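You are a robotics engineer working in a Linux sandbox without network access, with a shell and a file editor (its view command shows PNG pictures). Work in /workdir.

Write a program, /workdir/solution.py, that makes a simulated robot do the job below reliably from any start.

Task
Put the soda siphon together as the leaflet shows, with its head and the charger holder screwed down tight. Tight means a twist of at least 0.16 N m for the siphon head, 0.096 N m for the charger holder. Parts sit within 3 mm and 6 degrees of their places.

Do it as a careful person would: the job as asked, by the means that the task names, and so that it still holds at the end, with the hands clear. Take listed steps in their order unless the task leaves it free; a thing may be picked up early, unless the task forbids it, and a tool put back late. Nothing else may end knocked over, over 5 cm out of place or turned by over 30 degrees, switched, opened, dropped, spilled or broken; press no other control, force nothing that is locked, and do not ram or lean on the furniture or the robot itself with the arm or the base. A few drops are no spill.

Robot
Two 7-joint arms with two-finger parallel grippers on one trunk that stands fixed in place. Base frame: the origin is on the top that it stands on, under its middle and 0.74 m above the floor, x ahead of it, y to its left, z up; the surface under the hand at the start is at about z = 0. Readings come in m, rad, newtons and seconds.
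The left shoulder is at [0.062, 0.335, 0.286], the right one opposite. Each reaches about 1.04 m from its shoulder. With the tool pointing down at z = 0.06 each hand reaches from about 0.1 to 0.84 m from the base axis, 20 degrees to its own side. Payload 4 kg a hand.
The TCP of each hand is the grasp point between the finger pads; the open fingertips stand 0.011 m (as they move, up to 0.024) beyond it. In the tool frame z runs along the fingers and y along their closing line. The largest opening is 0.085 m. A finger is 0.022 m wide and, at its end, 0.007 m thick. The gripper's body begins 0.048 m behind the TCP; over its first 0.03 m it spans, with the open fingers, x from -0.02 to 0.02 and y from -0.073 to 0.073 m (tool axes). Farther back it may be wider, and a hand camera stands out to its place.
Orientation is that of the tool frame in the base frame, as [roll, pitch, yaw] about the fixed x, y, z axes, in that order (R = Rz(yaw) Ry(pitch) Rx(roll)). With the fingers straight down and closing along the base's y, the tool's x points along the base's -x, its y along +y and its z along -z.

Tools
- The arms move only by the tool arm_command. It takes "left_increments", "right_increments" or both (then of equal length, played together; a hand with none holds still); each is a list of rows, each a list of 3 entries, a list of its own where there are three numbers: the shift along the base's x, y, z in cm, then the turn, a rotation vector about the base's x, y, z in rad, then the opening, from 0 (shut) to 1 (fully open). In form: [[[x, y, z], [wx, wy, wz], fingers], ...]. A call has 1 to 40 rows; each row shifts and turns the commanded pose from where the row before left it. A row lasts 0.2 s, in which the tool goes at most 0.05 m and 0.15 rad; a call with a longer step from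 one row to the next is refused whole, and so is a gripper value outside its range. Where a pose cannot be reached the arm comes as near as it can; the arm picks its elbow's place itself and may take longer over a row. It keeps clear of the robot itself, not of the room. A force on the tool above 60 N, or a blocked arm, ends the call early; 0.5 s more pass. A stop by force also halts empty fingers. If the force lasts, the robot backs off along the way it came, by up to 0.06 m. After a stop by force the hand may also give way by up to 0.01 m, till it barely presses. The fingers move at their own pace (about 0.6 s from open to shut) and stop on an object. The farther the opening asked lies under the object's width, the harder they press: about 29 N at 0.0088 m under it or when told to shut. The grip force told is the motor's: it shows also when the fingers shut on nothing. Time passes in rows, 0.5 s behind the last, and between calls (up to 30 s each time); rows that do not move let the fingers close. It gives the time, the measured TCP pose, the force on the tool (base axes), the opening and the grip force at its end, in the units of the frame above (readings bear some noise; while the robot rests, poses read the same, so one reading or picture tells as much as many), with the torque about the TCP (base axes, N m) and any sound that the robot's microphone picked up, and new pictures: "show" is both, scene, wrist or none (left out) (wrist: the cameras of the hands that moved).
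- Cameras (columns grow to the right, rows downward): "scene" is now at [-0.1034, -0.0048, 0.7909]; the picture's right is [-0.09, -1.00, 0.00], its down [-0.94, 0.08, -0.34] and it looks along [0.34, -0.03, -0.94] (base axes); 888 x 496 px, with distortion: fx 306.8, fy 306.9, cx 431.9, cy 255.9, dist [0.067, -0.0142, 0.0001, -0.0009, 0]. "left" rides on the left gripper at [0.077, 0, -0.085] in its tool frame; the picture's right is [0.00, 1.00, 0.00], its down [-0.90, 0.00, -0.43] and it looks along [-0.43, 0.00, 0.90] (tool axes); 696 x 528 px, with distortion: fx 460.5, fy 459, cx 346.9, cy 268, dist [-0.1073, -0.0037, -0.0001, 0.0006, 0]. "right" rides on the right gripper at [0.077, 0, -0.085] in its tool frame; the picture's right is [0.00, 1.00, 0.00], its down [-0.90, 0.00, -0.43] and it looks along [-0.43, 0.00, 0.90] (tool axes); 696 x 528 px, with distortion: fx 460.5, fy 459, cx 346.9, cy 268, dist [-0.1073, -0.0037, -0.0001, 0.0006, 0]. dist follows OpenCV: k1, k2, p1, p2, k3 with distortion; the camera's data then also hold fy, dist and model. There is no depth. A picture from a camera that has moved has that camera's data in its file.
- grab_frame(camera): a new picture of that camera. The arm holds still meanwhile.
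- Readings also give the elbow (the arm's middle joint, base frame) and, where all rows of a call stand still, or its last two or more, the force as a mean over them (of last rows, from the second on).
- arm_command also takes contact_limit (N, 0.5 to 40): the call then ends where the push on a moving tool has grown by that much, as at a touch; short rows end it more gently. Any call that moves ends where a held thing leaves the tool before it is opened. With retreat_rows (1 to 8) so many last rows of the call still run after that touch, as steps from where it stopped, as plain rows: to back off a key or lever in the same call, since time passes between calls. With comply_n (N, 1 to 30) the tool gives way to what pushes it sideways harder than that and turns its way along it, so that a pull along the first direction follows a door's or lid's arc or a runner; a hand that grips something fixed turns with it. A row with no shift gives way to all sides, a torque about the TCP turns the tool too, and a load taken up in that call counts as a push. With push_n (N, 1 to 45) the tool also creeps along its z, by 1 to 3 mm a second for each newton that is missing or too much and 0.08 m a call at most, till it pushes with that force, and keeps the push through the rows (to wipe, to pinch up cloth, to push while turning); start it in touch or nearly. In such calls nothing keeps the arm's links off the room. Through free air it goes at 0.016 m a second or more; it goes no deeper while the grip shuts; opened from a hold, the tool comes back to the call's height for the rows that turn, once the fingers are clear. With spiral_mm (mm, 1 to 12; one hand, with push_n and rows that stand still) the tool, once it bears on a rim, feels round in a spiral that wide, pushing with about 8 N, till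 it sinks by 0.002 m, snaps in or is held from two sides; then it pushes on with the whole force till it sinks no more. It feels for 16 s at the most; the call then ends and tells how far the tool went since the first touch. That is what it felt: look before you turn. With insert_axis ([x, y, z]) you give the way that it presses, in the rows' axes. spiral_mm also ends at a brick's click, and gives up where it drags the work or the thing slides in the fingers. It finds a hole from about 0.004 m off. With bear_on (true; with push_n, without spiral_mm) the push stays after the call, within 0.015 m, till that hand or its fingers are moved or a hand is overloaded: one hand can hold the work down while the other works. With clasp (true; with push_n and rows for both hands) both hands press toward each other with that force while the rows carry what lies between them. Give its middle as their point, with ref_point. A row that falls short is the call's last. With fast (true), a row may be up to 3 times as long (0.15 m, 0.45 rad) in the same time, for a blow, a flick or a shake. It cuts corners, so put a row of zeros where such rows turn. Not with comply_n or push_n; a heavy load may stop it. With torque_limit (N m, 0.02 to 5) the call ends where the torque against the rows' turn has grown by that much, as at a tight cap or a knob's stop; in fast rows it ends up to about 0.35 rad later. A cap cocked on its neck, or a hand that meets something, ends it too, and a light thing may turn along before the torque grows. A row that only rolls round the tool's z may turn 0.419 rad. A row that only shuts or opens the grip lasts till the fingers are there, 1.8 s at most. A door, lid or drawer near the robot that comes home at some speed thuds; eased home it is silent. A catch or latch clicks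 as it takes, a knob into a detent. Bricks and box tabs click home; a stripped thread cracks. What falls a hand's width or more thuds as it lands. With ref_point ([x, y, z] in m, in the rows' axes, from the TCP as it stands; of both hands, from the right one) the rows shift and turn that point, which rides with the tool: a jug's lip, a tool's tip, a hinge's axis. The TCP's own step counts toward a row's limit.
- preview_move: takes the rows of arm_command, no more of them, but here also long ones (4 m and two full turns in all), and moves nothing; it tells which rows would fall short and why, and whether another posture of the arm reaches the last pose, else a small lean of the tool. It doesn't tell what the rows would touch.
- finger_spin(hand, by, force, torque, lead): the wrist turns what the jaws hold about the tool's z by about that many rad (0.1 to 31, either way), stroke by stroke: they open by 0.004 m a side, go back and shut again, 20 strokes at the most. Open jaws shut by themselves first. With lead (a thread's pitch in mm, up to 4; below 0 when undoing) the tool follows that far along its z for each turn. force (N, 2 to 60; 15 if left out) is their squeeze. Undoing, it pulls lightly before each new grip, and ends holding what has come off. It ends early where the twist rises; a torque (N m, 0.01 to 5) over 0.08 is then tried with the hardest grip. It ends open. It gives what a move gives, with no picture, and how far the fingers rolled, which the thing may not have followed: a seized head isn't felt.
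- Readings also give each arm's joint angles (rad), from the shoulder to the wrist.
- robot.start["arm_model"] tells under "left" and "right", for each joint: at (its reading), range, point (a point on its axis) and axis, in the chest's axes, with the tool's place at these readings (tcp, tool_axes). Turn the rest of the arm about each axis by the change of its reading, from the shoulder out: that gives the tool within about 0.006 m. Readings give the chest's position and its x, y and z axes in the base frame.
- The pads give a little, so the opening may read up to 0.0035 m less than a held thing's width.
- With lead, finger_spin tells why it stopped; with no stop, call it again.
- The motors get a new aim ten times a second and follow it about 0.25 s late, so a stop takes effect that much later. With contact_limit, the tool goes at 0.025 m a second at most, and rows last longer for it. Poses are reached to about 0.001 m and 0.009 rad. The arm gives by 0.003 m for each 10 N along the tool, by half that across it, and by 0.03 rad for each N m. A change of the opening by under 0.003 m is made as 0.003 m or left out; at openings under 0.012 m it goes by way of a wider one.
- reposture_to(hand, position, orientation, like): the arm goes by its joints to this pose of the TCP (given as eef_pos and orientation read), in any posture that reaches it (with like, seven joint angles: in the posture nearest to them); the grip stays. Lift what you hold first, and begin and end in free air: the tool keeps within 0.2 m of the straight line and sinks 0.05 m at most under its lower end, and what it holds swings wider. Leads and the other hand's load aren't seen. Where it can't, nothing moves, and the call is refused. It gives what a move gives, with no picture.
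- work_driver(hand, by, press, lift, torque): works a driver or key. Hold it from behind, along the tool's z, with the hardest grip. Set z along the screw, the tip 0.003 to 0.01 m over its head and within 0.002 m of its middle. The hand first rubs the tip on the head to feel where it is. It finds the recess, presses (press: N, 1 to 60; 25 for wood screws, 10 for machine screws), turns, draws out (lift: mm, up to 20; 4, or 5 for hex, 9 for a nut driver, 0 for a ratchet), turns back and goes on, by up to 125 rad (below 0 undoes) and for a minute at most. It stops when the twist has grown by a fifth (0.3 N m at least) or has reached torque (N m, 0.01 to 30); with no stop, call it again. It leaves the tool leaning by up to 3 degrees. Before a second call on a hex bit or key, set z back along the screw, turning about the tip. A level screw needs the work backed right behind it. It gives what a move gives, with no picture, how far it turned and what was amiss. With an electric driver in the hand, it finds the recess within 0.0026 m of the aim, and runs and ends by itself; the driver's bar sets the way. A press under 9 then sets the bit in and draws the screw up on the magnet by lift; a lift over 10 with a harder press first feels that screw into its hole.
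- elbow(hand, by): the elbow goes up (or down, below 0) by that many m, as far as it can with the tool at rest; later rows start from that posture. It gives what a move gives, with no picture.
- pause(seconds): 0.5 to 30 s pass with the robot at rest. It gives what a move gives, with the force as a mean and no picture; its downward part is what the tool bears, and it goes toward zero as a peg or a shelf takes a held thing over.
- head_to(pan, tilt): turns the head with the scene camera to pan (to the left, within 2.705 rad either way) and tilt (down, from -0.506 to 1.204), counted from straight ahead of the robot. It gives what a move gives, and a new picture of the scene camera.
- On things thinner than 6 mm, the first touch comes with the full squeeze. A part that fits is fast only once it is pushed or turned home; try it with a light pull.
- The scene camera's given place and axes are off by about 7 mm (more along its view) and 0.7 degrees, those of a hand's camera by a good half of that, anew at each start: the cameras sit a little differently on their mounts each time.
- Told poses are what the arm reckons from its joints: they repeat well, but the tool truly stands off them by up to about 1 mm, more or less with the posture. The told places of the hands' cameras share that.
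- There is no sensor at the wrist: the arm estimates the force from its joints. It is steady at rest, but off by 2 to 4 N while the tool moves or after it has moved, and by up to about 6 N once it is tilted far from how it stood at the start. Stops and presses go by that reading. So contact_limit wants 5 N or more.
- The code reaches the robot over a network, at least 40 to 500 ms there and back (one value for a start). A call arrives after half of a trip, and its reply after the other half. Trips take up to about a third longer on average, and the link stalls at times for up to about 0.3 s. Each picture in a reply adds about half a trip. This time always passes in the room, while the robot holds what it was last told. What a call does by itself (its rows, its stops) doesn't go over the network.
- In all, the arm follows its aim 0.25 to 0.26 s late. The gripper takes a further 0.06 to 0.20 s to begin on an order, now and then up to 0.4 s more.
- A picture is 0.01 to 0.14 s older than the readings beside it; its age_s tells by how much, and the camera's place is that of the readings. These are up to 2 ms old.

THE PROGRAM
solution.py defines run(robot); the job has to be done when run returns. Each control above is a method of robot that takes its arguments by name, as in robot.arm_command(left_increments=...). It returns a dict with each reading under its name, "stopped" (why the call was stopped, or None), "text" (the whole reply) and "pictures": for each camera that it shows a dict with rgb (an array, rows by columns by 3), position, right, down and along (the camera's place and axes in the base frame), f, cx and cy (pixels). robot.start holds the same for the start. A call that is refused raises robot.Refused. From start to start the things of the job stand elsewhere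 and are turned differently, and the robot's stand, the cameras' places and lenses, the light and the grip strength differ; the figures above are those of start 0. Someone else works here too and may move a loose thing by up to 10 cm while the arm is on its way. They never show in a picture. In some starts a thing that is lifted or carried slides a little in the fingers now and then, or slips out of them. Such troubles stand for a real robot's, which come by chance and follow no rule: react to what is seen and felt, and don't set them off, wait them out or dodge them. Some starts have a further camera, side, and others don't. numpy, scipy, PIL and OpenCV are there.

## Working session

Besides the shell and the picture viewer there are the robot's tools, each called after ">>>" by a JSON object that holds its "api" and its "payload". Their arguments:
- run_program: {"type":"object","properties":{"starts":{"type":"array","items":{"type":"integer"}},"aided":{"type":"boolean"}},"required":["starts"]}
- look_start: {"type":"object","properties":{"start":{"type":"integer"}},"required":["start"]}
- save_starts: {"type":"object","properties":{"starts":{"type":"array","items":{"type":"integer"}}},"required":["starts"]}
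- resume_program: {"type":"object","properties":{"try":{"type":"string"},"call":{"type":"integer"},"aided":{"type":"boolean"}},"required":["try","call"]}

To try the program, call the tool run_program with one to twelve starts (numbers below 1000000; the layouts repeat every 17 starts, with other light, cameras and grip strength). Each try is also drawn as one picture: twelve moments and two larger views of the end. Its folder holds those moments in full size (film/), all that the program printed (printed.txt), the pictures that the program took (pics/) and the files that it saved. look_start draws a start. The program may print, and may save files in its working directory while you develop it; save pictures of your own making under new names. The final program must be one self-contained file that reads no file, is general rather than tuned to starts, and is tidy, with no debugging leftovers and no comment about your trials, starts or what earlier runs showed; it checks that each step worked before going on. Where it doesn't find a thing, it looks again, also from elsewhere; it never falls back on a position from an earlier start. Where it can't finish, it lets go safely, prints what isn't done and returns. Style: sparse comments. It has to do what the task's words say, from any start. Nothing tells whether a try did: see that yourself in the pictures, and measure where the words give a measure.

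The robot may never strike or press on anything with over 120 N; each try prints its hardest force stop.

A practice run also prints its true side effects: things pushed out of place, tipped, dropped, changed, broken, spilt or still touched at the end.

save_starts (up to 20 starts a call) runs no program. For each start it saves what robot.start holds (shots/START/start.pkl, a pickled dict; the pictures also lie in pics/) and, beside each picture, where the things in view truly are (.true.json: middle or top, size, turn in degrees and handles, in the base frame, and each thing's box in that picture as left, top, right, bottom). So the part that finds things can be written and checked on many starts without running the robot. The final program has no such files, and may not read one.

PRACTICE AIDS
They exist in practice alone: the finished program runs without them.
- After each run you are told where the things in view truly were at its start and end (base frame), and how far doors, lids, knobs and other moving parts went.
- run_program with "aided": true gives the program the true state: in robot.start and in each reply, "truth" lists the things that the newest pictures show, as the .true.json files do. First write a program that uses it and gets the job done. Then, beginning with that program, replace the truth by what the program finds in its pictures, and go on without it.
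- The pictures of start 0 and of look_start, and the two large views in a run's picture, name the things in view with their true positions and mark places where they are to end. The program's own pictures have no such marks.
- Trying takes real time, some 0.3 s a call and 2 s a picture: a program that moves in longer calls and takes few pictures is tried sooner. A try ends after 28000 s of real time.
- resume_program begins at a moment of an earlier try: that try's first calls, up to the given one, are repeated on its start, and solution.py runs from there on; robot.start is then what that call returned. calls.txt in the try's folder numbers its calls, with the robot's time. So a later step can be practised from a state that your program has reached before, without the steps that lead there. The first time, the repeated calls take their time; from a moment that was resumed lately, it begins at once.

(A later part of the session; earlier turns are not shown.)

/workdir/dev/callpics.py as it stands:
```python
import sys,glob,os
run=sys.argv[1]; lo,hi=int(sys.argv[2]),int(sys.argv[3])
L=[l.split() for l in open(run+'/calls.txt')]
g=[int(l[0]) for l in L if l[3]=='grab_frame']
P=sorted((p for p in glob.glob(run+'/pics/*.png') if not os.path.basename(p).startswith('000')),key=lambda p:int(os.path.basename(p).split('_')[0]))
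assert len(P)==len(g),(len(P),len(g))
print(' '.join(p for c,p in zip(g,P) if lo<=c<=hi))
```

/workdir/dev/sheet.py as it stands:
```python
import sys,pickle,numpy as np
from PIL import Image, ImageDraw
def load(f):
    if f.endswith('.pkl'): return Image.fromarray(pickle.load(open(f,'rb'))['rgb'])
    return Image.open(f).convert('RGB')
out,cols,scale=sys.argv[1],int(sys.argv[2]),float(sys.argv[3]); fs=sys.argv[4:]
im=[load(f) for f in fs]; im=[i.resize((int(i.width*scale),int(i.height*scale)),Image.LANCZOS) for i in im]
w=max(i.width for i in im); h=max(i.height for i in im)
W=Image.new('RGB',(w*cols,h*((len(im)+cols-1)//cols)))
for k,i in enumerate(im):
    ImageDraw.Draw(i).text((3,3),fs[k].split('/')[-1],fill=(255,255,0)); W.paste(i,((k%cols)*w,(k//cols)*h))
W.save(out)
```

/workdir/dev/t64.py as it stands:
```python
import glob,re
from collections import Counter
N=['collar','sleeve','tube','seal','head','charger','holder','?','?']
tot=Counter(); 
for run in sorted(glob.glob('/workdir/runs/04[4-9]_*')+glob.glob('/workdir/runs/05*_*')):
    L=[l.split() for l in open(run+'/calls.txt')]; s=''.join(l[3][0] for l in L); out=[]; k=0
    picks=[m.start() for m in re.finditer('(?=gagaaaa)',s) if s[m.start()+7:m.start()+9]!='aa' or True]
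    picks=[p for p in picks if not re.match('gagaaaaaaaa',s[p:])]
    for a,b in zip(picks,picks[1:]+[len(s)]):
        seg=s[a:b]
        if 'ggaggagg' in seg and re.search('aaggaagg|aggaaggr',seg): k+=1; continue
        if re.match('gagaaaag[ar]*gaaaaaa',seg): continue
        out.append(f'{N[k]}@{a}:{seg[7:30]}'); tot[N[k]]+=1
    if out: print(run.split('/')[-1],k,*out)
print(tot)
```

>>> {"api": "run_program", "payload": {"starts": [285,293,294,295,296,297,298,299,300,301,302,303]}}

```text
start 285: the program ran to its end; ended at 1070 s after 487 calls; force stops 0; side effects: none; picture: runs/051_start285/film.png
truly, at the start (base frame, m): siphon bottle middle [0.101, -0.23, 0.085], turned -87.0 degrees; neck collar middle [0.199, 0.228, 0.015], turned -56.0 degrees; level sleeve middle [0.189, 0.306, 0.034], turned 110.0 degrees; riser tube middle [0.277, 0.203, 0.091], turned -89.0 degrees; rubber seal middle [0.252, -0.003, 0.014], turned -11.0 degrees; soda charger middle [0.293, -0.348, 0.042], turned 30.0 degrees; siphon head middle [0.114, -0.003, 0.025], turned -162.0 degrees; charger holder middle [0.222, -0.426, 0.027], turned -9.0 degrees; green work board middle [0.301, -0.056, 0.035], turned -89.0 degrees; siphon leaflet middle [0.577, -0.441, 0.133], turned -90.0 degrees
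truly, at the end (base frame, m): siphon bottle middle [0.319, -0.148, 0.09], turned -73.0 degrees; neck collar middle [0.32, -0.148, 0.145], turned -114.0 degrees; siphon head middle [0.323, -0.149, 0.194], turned -7.0 degrees; charger holder middle [0.319, -0.148, 0.248], turned -147.0 degrees
The siphon is put together, with head and charger holder tight.

start 293: the program ran to its end; ended at 780 s after 401 calls; force stops 0; side effects: none; picture: runs/051_start293/film.png
truly, at the start (base frame, m): siphon bottle middle [0.3, 0.028, 0.09], turned -146.0 degrees; neck collar middle [0.286, 0.155, 0.015], turned -88.0 degrees; level sleeve middle [0.073, 0.168, 0.025], turned 102.0 degrees; riser tube middle [0.337, 0.232, 0.091], turned -90.0 degrees; rubber seal middle [0.155, 0.095, 0.005], turned -130.0 degrees; soda charger middle [0.324, -0.148, 0.042], turned -65.0 degrees; siphon head middle [0.153, -0.083, 0.025], turned -108.0 degrees; charger holder middle [0.277, -0.289, 0.027], turned 113.0 degrees; green work board middle [0.357, -0.028, 0.035], turned -90.0 degrees
truly, at the end (base frame, m): siphon bottle middle [0.301, 0.027, 0.09], turned -149.0 degrees; neck collar middle [0.3, 0.027, 0.145], turned -67.0 degrees; siphon head middle [0.304, 0.025, 0.194], turned -26.0 degrees; charger holder middle [0.301, 0.027, 0.248], turned -77.0 degrees
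The siphon is put together, with head and charger holder tight.

start 294: the program ran to its end; ended at 902 s after 437 calls; force stops 0; side effects: none; picture: runs/051_start294/film.png
truly, at the start (base frame, m): siphon bottle middle [0.211, -0.356, 0.09], turned 99.0 degrees; neck collar middle [0.227, -0.031, 0.015], turned 71.0 degrees; level sleeve middle [0.156, -0.198, 0.025], turned -160.0 degrees; riser tube middle [0.337, 0.132, 0.091], turned -90.0 degrees; rubber seal middle [0.236, 0.146, 0.014], turned 103.0 degrees; soda charger middle [0.432, -0.387, 0.042], turned -114.0 degrees; siphon head middle [0.306, -0.27, 0.034], turned -94.0 degrees; charger holder middle [0.265, -0.483, 0.027], turned -84.0 degrees; siphon leaflet middle [0.637, -0.51, 0.133], turned -90.0 degrees; green work board middle [0.357, -0.128, 0.035], turned -90.0 degrees
truly, at the end (base frame, m): siphon bottle middle [0.406, -0.032, 0.09], turned 99.0 degrees; neck collar middle [0.406, -0.032, 0.145], turned 39.0 degrees; siphon head middle [0.408, -0.03, 0.194], turned 46.0 degrees; charger holder middle [0.406, -0.032, 0.248], turned -60.0 degrees
The siphon is put together, with head and charger holder tight.

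start 295: the program ran to its end; ended at 1425 s after 676 calls; force stops 0; side effects: none; picture: runs/051_start295/film.png
truly, at the start (base frame, m): siphon bottle middle [0.24, 0.043, 0.09], turned 167.0 degrees; neck collar middle [0.109, -0.156, 0.006], turned -129.0 degrees; level sleeve middle [0.214, -0.111, 0.034], turned 155.0 degrees; riser tube middle [0.287, 0.182, 0.091], turned -90.0 degrees; rubber seal middle [0.098, 0.027, 0.005], turned 22.0 degrees; soda charger middle [0.367, -0.366, 0.042], turned 93.0 degrees; siphon head middle [0.224, -0.228, 0.034], turned -134.0 degrees; charger holder middle [0.249, -0.454, 0.027], turned 56.0 degrees; green work board middle [0.307, -0.078, 0.035], turned -90.0 degrees; siphon leaflet middle [0.582, -0.39, 0.133], turned -91.0 degrees
truly, at the end (base frame, m): siphon bottle middle [0.238, 0.043, 0.09], turned 160.0 degrees; neck collar middle [0.238, 0.043, 0.145], turned -106.0 degrees; level sleeve middle [0.238, 0.044, 0.154], turned 162.0 degrees; rubber seal middle [0.237, 0.044, 0.184], turned -90.0 degrees; siphon head middle [0.239, 0.04, 0.194], turned -74.0 degrees; charger holder middle [0.238, 0.043, 0.248], turned 83.0 degrees
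The siphon is put together, with head and charger holder tight.

start 296: the program ran to its end; ended at 925 s after 498 calls; force stops 0; side effects: none; picture: runs/051_start296/film.png
truly, at the start (base frame, m): siphon bottle middle [0.174, 0.041, 0.087], turned -140.0 degrees; neck collar middle [0.261, 0.375, 0.015], turned -35.0 degrees; level sleeve middle [0.305, 0.211, 0.034], turned -8.0 degrees; riser tube middle [0.337, 0.282, 0.091], turned -90.0 degrees; rubber seal middle [0.218, 0.298, 0.014], turned -73.0 degrees; soda charger middle [0.398, -0.308, 0.042], turned -32.0 degrees; siphon head middle [0.224, -0.102, 0.034], turned 36.0 degrees; charger holder middle [0.223, -0.356, 0.027], turned -136.0 degrees; green work board middle [0.357, 0.022, 0.035], turned -90.0 degrees; siphon leaflet middle [0.634, -0.255, 0.133], turned -91.0 degrees
truly, at the end (base frame, m): siphon bottle middle [0.296, 0.069, 0.09], turned -149.0 degrees; neck collar middle [0.296, 0.07, 0.145], turned 145.0 degrees; siphon head middle [0.293, 0.069, 0.194], turned -167.0 degrees; charger holder middle [0.296, 0.069, 0.248], turned 18.0 degrees
The siphon is put together, with head and charger holder tight.

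start 297: the program ran to its end; ended at 974 s after 437 calls; force stops 0; side effects: none; picture: runs/051_start297/film.png
truly, at the start (base frame, m): siphon bottle middle [0.203, 0.223, 0.09], turned 13.0 degrees; neck collar middle [0.109, 0.006, 0.006], turned -148.0 degrees; level sleeve middle [0.179, 0.106, 0.034], turned 59.0 degrees; riser tube middle [0.287, 0.232, 0.091], turned -90.0 degrees; rubber seal middle [0.166, 0.303, 0.014], turned 92.0 degrees; soda charger middle [0.374, -0.279, 0.042], turned -167.0 degrees; siphon head middle [0.099, -0.22, 0.025], turned -93.0 degrees; charger holder middle [0.216, -0.161, 0.027], turned 69.0 degrees; green work board middle [0.307, -0.028, 0.035], turned -90.0 degrees
truly, at the end (base frame, m): siphon bottle middle [0.322, 0.017, 0.09], turned 13.0 degrees; neck collar middle [0.322, 0.017, 0.145], turned 133.0 degrees; siphon head middle [0.319, 0.019, 0.194], turned 156.0 degrees; charger holder middle [0.322, 0.017, 0.248], turned -96.0 degrees
The siphon is put together, with head and charger holder tight.

start 298: the program ran to its end; ended at 1040 s after 433 calls; force stops 0; side effects: none; picture: runs/051_start298/film.png
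truly, at the start (base frame, m): siphon bottle middle [0.252, 0.042, 0.09], turned -40.0 degrees; neck collar middle [0.223, 0.207, 0.015], turned 178.0 degrees; level sleeve middle [0.117, 0.164, 0.016], turned 86.0 degrees; riser tube middle [0.287, 0.382, 0.091], turned -90.0 degrees; rubber seal middle [0.24, 0.457, 0.014], turned 76.0 degrees; soda charger middle [0.286, -0.25, 0.042], turned 33.0 degrees; siphon head middle [0.134, -0.042, 0.026], turned 73.0 degrees; charger holder middle [0.162, 0.091, 0.027], turned -102.0 degrees; green work board middle [0.307, 0.122, 0.035], turned -90.0 degrees; siphon leaflet middle [0.585, -0.234, 0.133], turned -90.0 degrees
truly, at the end (base frame, m): siphon bottle middle [0.252, 0.042, 0.09], turned -42.0 degrees; neck collar middle [0.251, 0.042, 0.145], turned 154.0 degrees; siphon head middle [0.249, 0.041, 0.194], turned -149.0 degrees; charger holder middle [0.252, 0.042, 0.248], turned 61.0 degrees
The siphon is put together, with head and charger holder tight.

start 299: the program ran to its end; ended at 787 s after 426 calls; force stops 0; side effects: none; picture: runs/051_start299/film.png
truly, at the start (base frame, m): siphon bottle middle [0.305, 0.067, 0.09], turned 149.0 degrees; neck collar middle [0.223, 0.251, 0.015], turned -27.0 degrees; level sleeve middle [0.302, 0.343, 0.034], turned 28.0 degrees; riser tube middle [0.337, 0.232, 0.091], turned -90.0 degrees; rubber seal middle [0.168, 0.076, 0.005], turned -65.0 degrees; soda charger middle [0.321, -0.364, 0.042], turned 127.0 degrees; siphon head middle [0.164, -0.165, 0.025], turned -155.0 degrees; charger holder middle [0.161, -0.077, 0.018], turned -14.0 degrees; green work board middle [0.357, -0.028, 0.035], turned -90.0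 degrees
truly, at the end (base frame, m): siphon bottle middle [0.306, 0.065, 0.09], turned 151.0 degrees; neck collar middle [0.306, 0.064, 0.145], turned -47.0 degrees; siphon head middle [0.303, 0.066, 0.194], turned 159.0 degrees; charger holder middle [0.306, 0.065, 0.248], turned -103.0 degrees
The siphon is put together, with head and charger holder tight.

start 300: the program ran to its end; ended at 943 s after 440 calls; force stops 0; side effects: none; picture: runs/051_start300/film.png
truly, at the start (base frame, m): siphon bottle middle [0.113, -0.061, 0.081], turned 34.0 degrees; neck collar middle [0.174, 0.265, 0.01], turned -96.0 degrees; level sleeve middle [0.294, 0.424, 0.034], turned -75.0 degrees; riser tube middle [0.337, 0.332, 0.091], turned -90.0 degrees; rubber seal middle [0.229, 0.052, 0.014], turned -29.0 degrees; soda charger middle [0.317, 0.021, 0.042], turned 82.0 degrees; siphon head middle [0.248, -0.329, 0.033], turned -112.0 degrees; charger holder middle [0.14, -0.142, 0.018], turned -49.0 degrees; green work board middle [0.357, 0.072, 0.035], turned -90.0 degrees; siphon leaflet middle [0.627, -0.318, 0.133], turned -90.0 degrees
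truly, at the end (base frame, m): siphon bottle middle [0.404, -0.069, 0.09], turned 34.0 degrees; neck collar middle [0.404, -0.068, 0.145], turned 155.0 degrees; siphon head middle [0.407, -0.068, 0.194], turned 25.0 degrees; charger holder middle [0.404, -0.069, 0.248], turned -8.0 degrees
The siphon is put together, with head and charger holder tight.

start 301: the program ran to its end; ended at 998 s after 448 calls; force stops 0; side effects: none; picture: runs/051_start301/film.png
truly, at the start (base frame, m): siphon bottle middle [0.07, -0.196, 0.081], turned 47.0 degrees; neck collar middle [0.098, 0.205, 0.006], turned -176.0 degrees; level sleeve middle [0.229, 0.261, 0.034], turned 103.0 degrees; riser tube middle [0.287, 0.282, 0.091], turned -90.0 degrees; rubber seal middle [0.219, 0.381, 0.014], turned 5.0 degrees; soda charger middle [0.348, -0.294, 0.042], turned -118.0 degrees; siphon head middle [0.171, 0.046, 0.034], turned -38.0 degrees; charger holder middle [0.257, -0.343, 0.027], turned -60.0 degrees; green work board middle [0.307, 0.022, 0.035], turned -90.0 degrees
truly, at the end (base frame, m): siphon bottle middle [0.326, -0.07, 0.09], turned 46.0 degrees; neck collar middle [0.325, -0.07, 0.145], turned 64.0 degrees; siphon head middle [0.327, -0.067, 0.194], turned 69.0 degrees; charger holder middle [0.326, -0.07, 0.248], turned -61.0 degrees
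The siphon is put together, with head and charger holder tight.

start 302: the program ran to its end; ended at 904 s after 450 calls; force stops 0; side effects: none; picture: runs/051_start302/film.png
truly, at the start (base frame, m): siphon bottle middle [0.101, -0.23, 0.085], turned -87.0 degrees; neck collar middle [0.199, 0.228, 0.015], turned -56.0 degrees; level sleeve middle [0.189, 0.306, 0.034], turned 110.0 degrees; riser tube middle [0.277, 0.203, 0.091], turned -89.0 degrees; rubber seal middle [0.252, -0.003, 0.014], turned -11.0 degrees; soda charger middle [0.293, -0.348, 0.042], turned 29.0 degrees; siphon head middle [0.114, -0.003, 0.025], turned -162.0 degrees; charger holder middle [0.222, -0.426, 0.027], turned -9.0 degrees; siphon leaflet middle [0.577, -0.441, 0.133], turned -90.0 degrees; green work board middle [0.301, -0.057, 0.035], turned -89.0 degrees
truly, at the end (base frame, m): siphon bottle middle [0.305, -0.153, 0.09], turned -97.0 degrees; neck collar middle [0.304, -0.153, 0.145], turned 157.0 degrees; siphon head middle [0.308, -0.154, 0.194], turned -12.0 degrees; charger holder middle [0.305, -0.153, 0.248], turned -130.0 degrees
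The siphon is put together, with head and charger holder tight.

start 303: the program ran to its end; ended at 1004 s after 492 calls; force stops 0; side effects: none; picture: runs/051_start303/film.png
truly, at the start (base frame, m): siphon bottle middle [0.16, -0.046, 0.085], turned -87.0 degrees; neck collar middle [0.259, -0.114, 0.015], turned 67.0 degrees; level sleeve middle [0.161, -0.126, 0.025], turned 152.0 degrees; riser tube middle [0.337, 0.132, 0.091], turned -90.0 degrees; rubber seal middle [0.217, 0.265, 0.014], turned -121.0 degrees; soda charger middle [0.325, -0.27, 0.042], turned -23.0 degrees; siphon head middle [0.167, -0.275, 0.025], turned -124.0 degrees; charger holder middle [0.312, -0.322, 0.027], turned -7.0 degrees; siphon leaflet middle [0.634, -0.504, 0.133], turned -89.0 degrees; green work board middle [0.357, -0.128, 0.035], turned -90.0 degrees
truly, at the end (base frame, m): siphon bottle middle [0.31, 0.013, 0.09], turned -85.0 degrees; neck collar middle [0.31, 0.013, 0.145], turned 123.0 degrees; siphon head middle [0.308, 0.011, 0.194], turned -141.0 degrees; charger holder middle [0.31, 0.013, 0.248], turned -107.0 degrees
The siphon is put together, with head and charger holder tight.
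```

```bash
cd /workdir; python3 dev/t64.py | grep ^051; for s in 285 295 296 303; do echo $s; awk '{printf "%s", substr($4,1,1)}' runs/051_start$s/calls.txt; echo; done; python3 - <<'EOF'
import cv2,glob,numpy as np
ims=[]
for r in sorted(glob.glob('/workdir/runs/051_*')):
    im=cv2.imread(r+'/film.png')[620:980,0:640].copy(); cv2.putText(im,r[-3:],(8,30),0,1,(0,255,255),2); ims.append(im)
cv2.imwrite('/tmp/a.png',np.vstack([np.hstack(ims[i:i+3]) for i in range(0,12,3)]))
EOF
```

```text
051_start285 7 collar@59:garrrppaarragrr sleeve@125:garrrrppaarragrr
051_start296 7 charger@311:garrrppaarragrrr
051_start302 7 seal@177:ppaarragrr
051_start303 7 head@209:garrrgrrrgrrgaagaaaaaag head@241:gappaarragrr charger@353:garrppaarragrrrr
285
grragagaggrrgrrgrrgrragagaggrrgrrgrrgrrgagaaaagaagaaaaaagrrgagaaaagarrrppaarragrrgagaaaagarrrgarggaggaggaggaggaaggaaggaaggrrrgagaaaagarrrrppaarragrrgagaaaagarrrgaraggaggaggaaggaaggaaggrrgagaaaagarrgarrrggaggaggaggaaggaaggaaggrrrrrrrrgagaaaagarrrgarrrrrggaggaggaaggaggaaggrrgagaaaagarrrgarraggaggaggaggaggaaggaaggrrrgagaaargagaagfgfgfgfgfgaagrgagaaaaaaaaaaarrragrragrrrgagaaaagarrrrgarggaggaggaaggaaggaaggrrrgagaaaagarrgarggaggaggaggaaggaaggrrrrgagaaargagaagfgfgfgfgfgfgaaaarrragrragrr
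295
grragagaggrgrgrgrragagaggrrgrrgrrgrrrgagaaaagarrrgarggaggaggaggaaggaaggaaggrrrgagaaaagarrrgarggaggaggaaggaaggaaggrrgagaaaagrrrgarggaggaggaggaggaaggaaggaaggrrrgagrrragrrrgagrrragrrgrrgrrgrrgrrgrrgrrgrgrrgrrgrrgrrgrrgrrgrrrgrgrrgrrgrrrgrrrgrrgrrgrrgrrgrrrrgrrgrrgrrgrrgrrgrrgrrgrgrrgrrgrrgrrgrrgrgrrgrrgrrgrrgrgrgrrgrrgrrrgrrrrgrgrgrgrgrgrrgrrgrrgrrgrrgrrgrrgrrgrrgrrrgrrgrrgrrrgrrrgrrgrrgrrgrgrrrrgrrrgagrrragrrgagaaaagarrrrgarggaggaggaaggaggaaggrrrgagaaaagarrrrgaraggaggaggaggaaggaaggrrrgagaaargagaagfgfgfgfgaagrgagaaaaaaaaaaarrragrragrrgagaaaagarrrgarrrggaggaggaaggaaggaaggrrrrrgagaaaagaagaaaaaagrrgagaaaagarrrgaraggaggaggaggaaggaaggrrrgagaaargagaagfgfgfgfgfgfgaaaarragrragrr
296
grragagaggrrgrrgrrgrragagaggrrgrrgrrgrrgagaaaagaagaaaaaagrrgagaaaagarrrgaraggaggaggaaggaaggaaggrrrgagaaaagarrrgarggaggaggaggaaggaaggaaggrrrgagaaaagarrgarggaggaggaggaaggaaggaaggrrrgagaaaagarrrgarggaggaggaaggaggaaggrrgagaaaagarrrgaraggaggaggaggaaggaaggrrrgagaaargagaagfgfgfgfgfgaagrgagaaaaaaaaaaaaaaaaarrragrragrrgagaaaagarrrppaarragrrrgagaaaagaagaaaaaagrrrgagaaaagaagaaaaaagrrgagaaaagarrrgaraggaggaggaggaaggaaggaaggrrrrgagaaaagarrrgarggaggaggaggaggaggaaggaaggrrgagaaargagaagfgfgfgfgfgfgaaaarragrragr
303
grragagaggrrgrrgrrgrragagaggrrgrrgrrgrrgagaaaagaagaaaaaagrgagaaaagarrgarggaggaggaaggaaggaaggrrrgagaaaagarrrgarggaggaggaggaaggaaggaaggrrgagaaaagarrrgarggaggaggaaggaaggaaggrrrgagaaaagarrrgarggaggaggaaggaggaaggrrgagaaaagarrrgrrrgrrgaagaaaaaagrrgagaaaagappaarragrrgagaaaagarrrgaraggaggaggaggaaggaaggrrgagaaargagaagfgfgfgfgaagrgagaaaaaaaaaaaaaaaaarrragrragrrgagaaaagarrppaarragrrrrgagaaaagarrgarggaggaggaaggaaggaaggrrrgagaaaagarrrgaraggaggaggaggaaggaaggrrrrgagaaargagaagfgfgfgfgfgfgaaaarrrragrragr
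```

View /tmp/a.png

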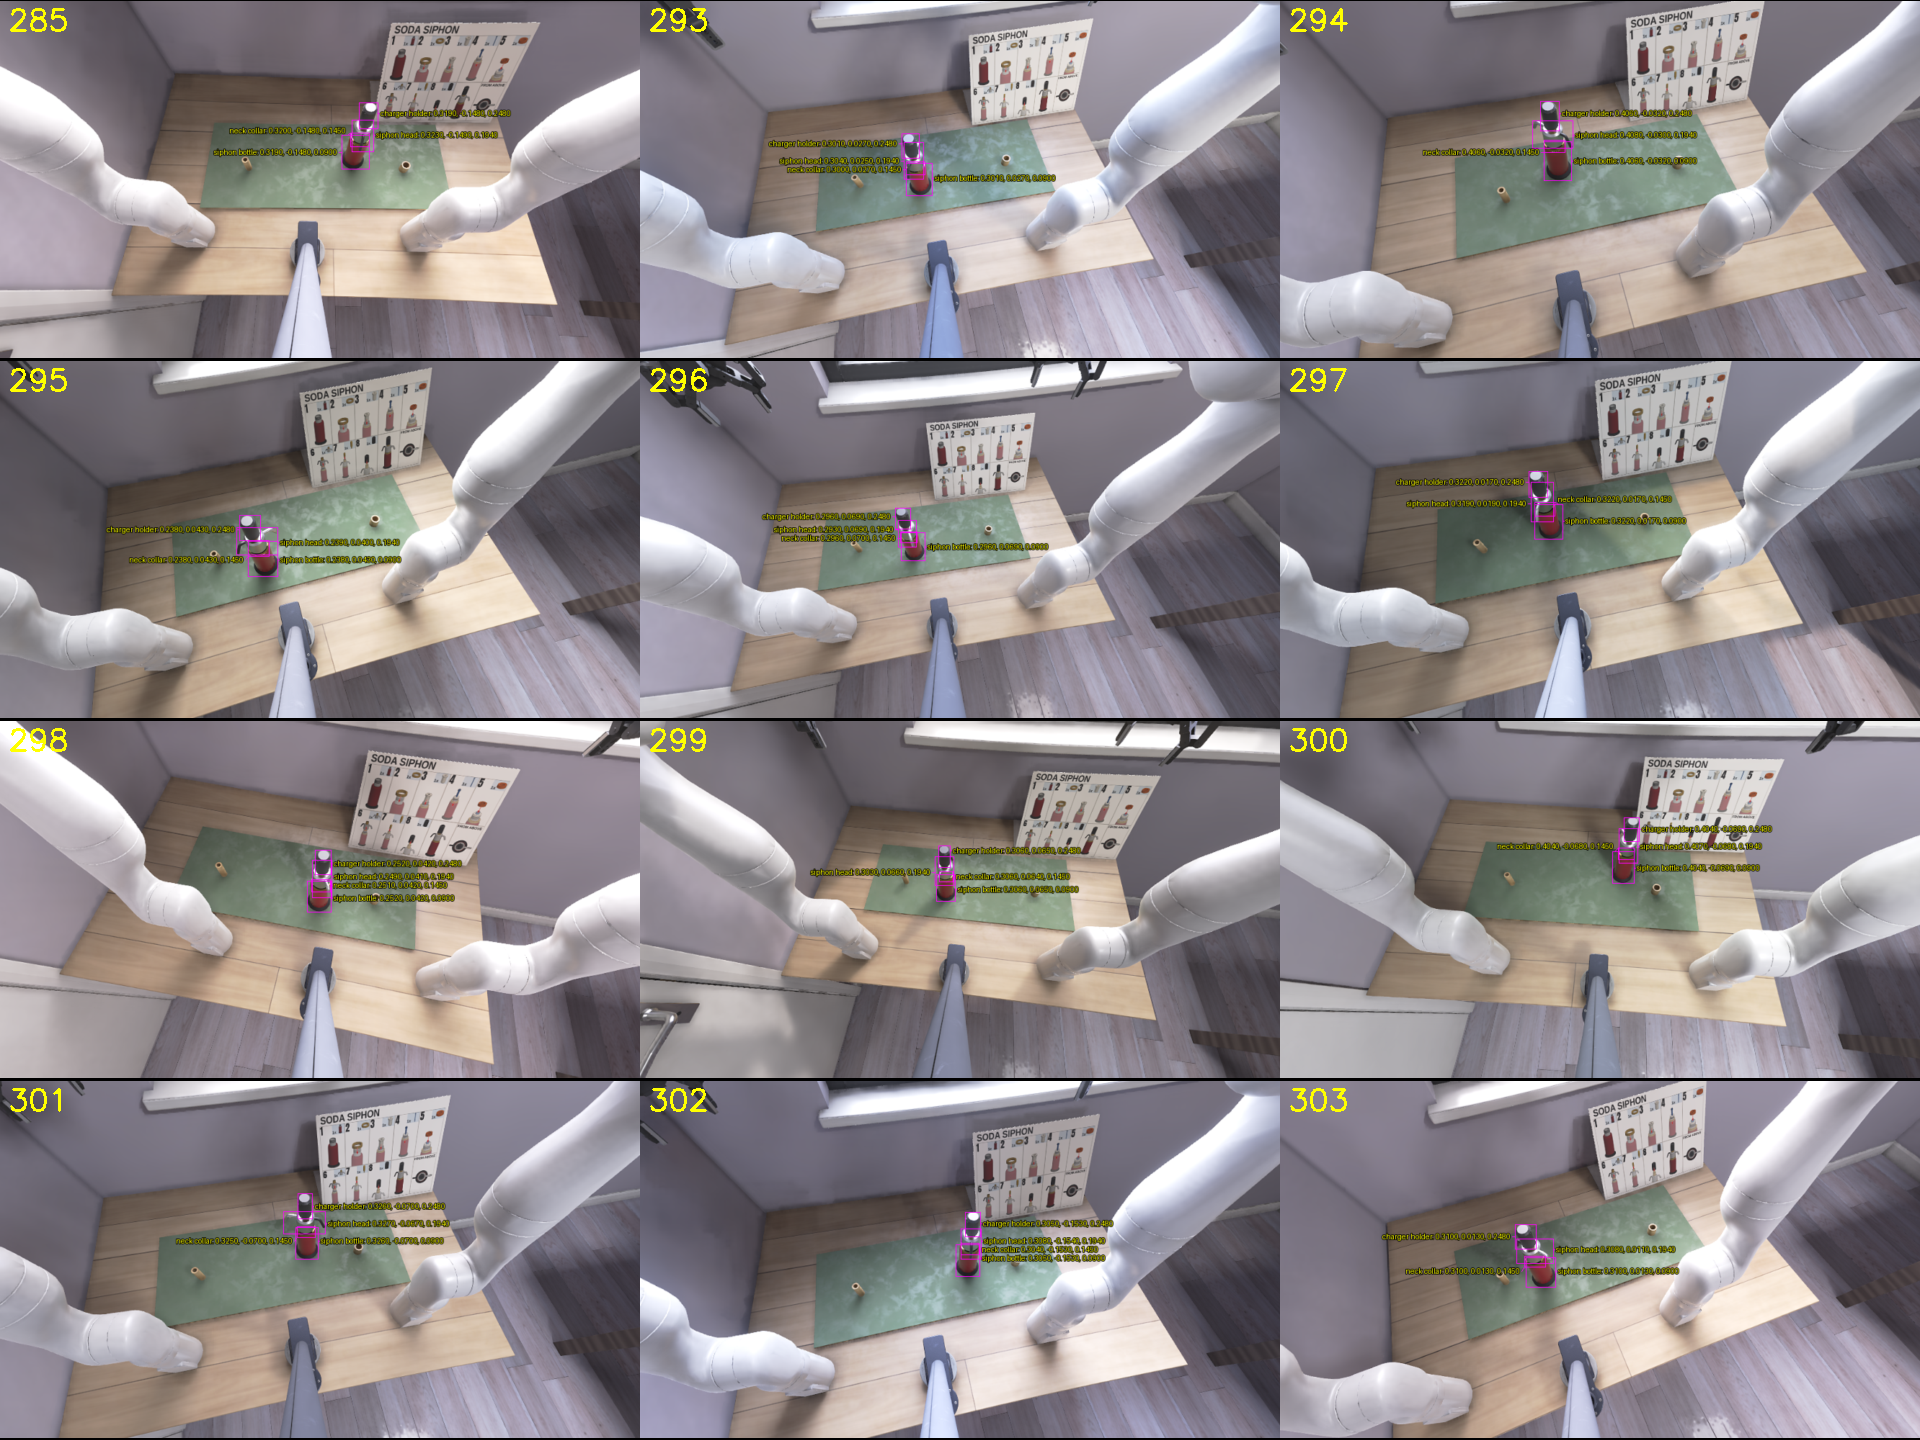

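View /workdir/runs/051_start295/film.png

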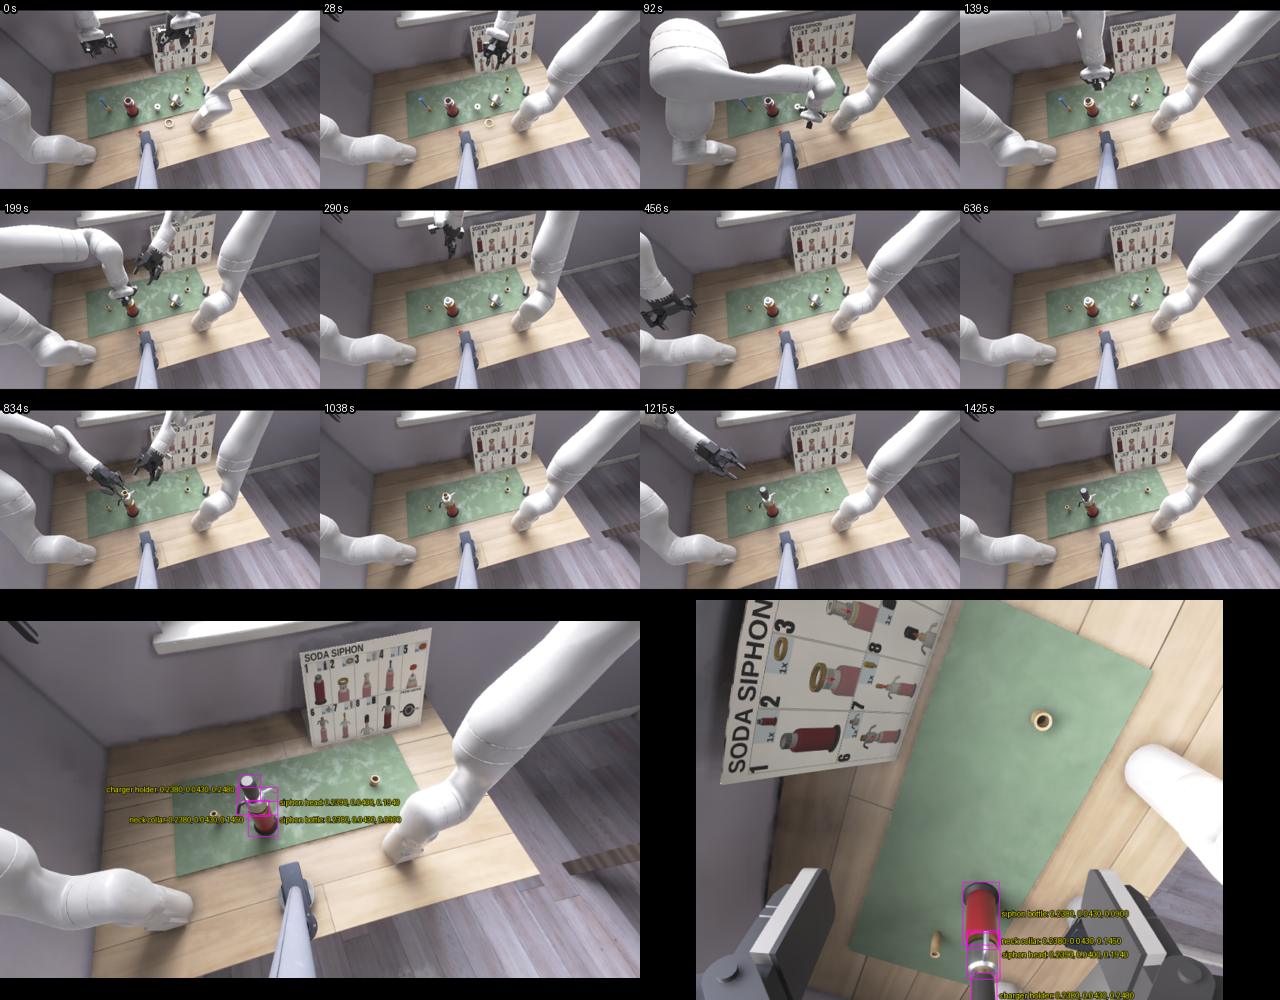

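```bash
cd /workdir && awk '$4=="grab_frame"{printf "%s ",$1}' runs/051_start295/calls.txt | cut -c1-2000 | tr ' ' '\n' | awk '($1>155&&$1<185)||($1>410&&$1<445)' | tr '\n' ' '; python3 dev/sheet.py /tmp/a.png 5 0.55 $(python3 dev/callpics.py runs/051_start295 158 180) $(python3 dev/callpics.py runs/051_start295 410 440); python3 dev/sheet.py /tmp/b.png 5 0.55 $(python3 dev/callpics.py runs/051_start303 209 262)
```

```text
159 161 166 170 172 177 180 183 411 413 418 424 427 428 430 431 433 434 437 438 440 441 444 
```

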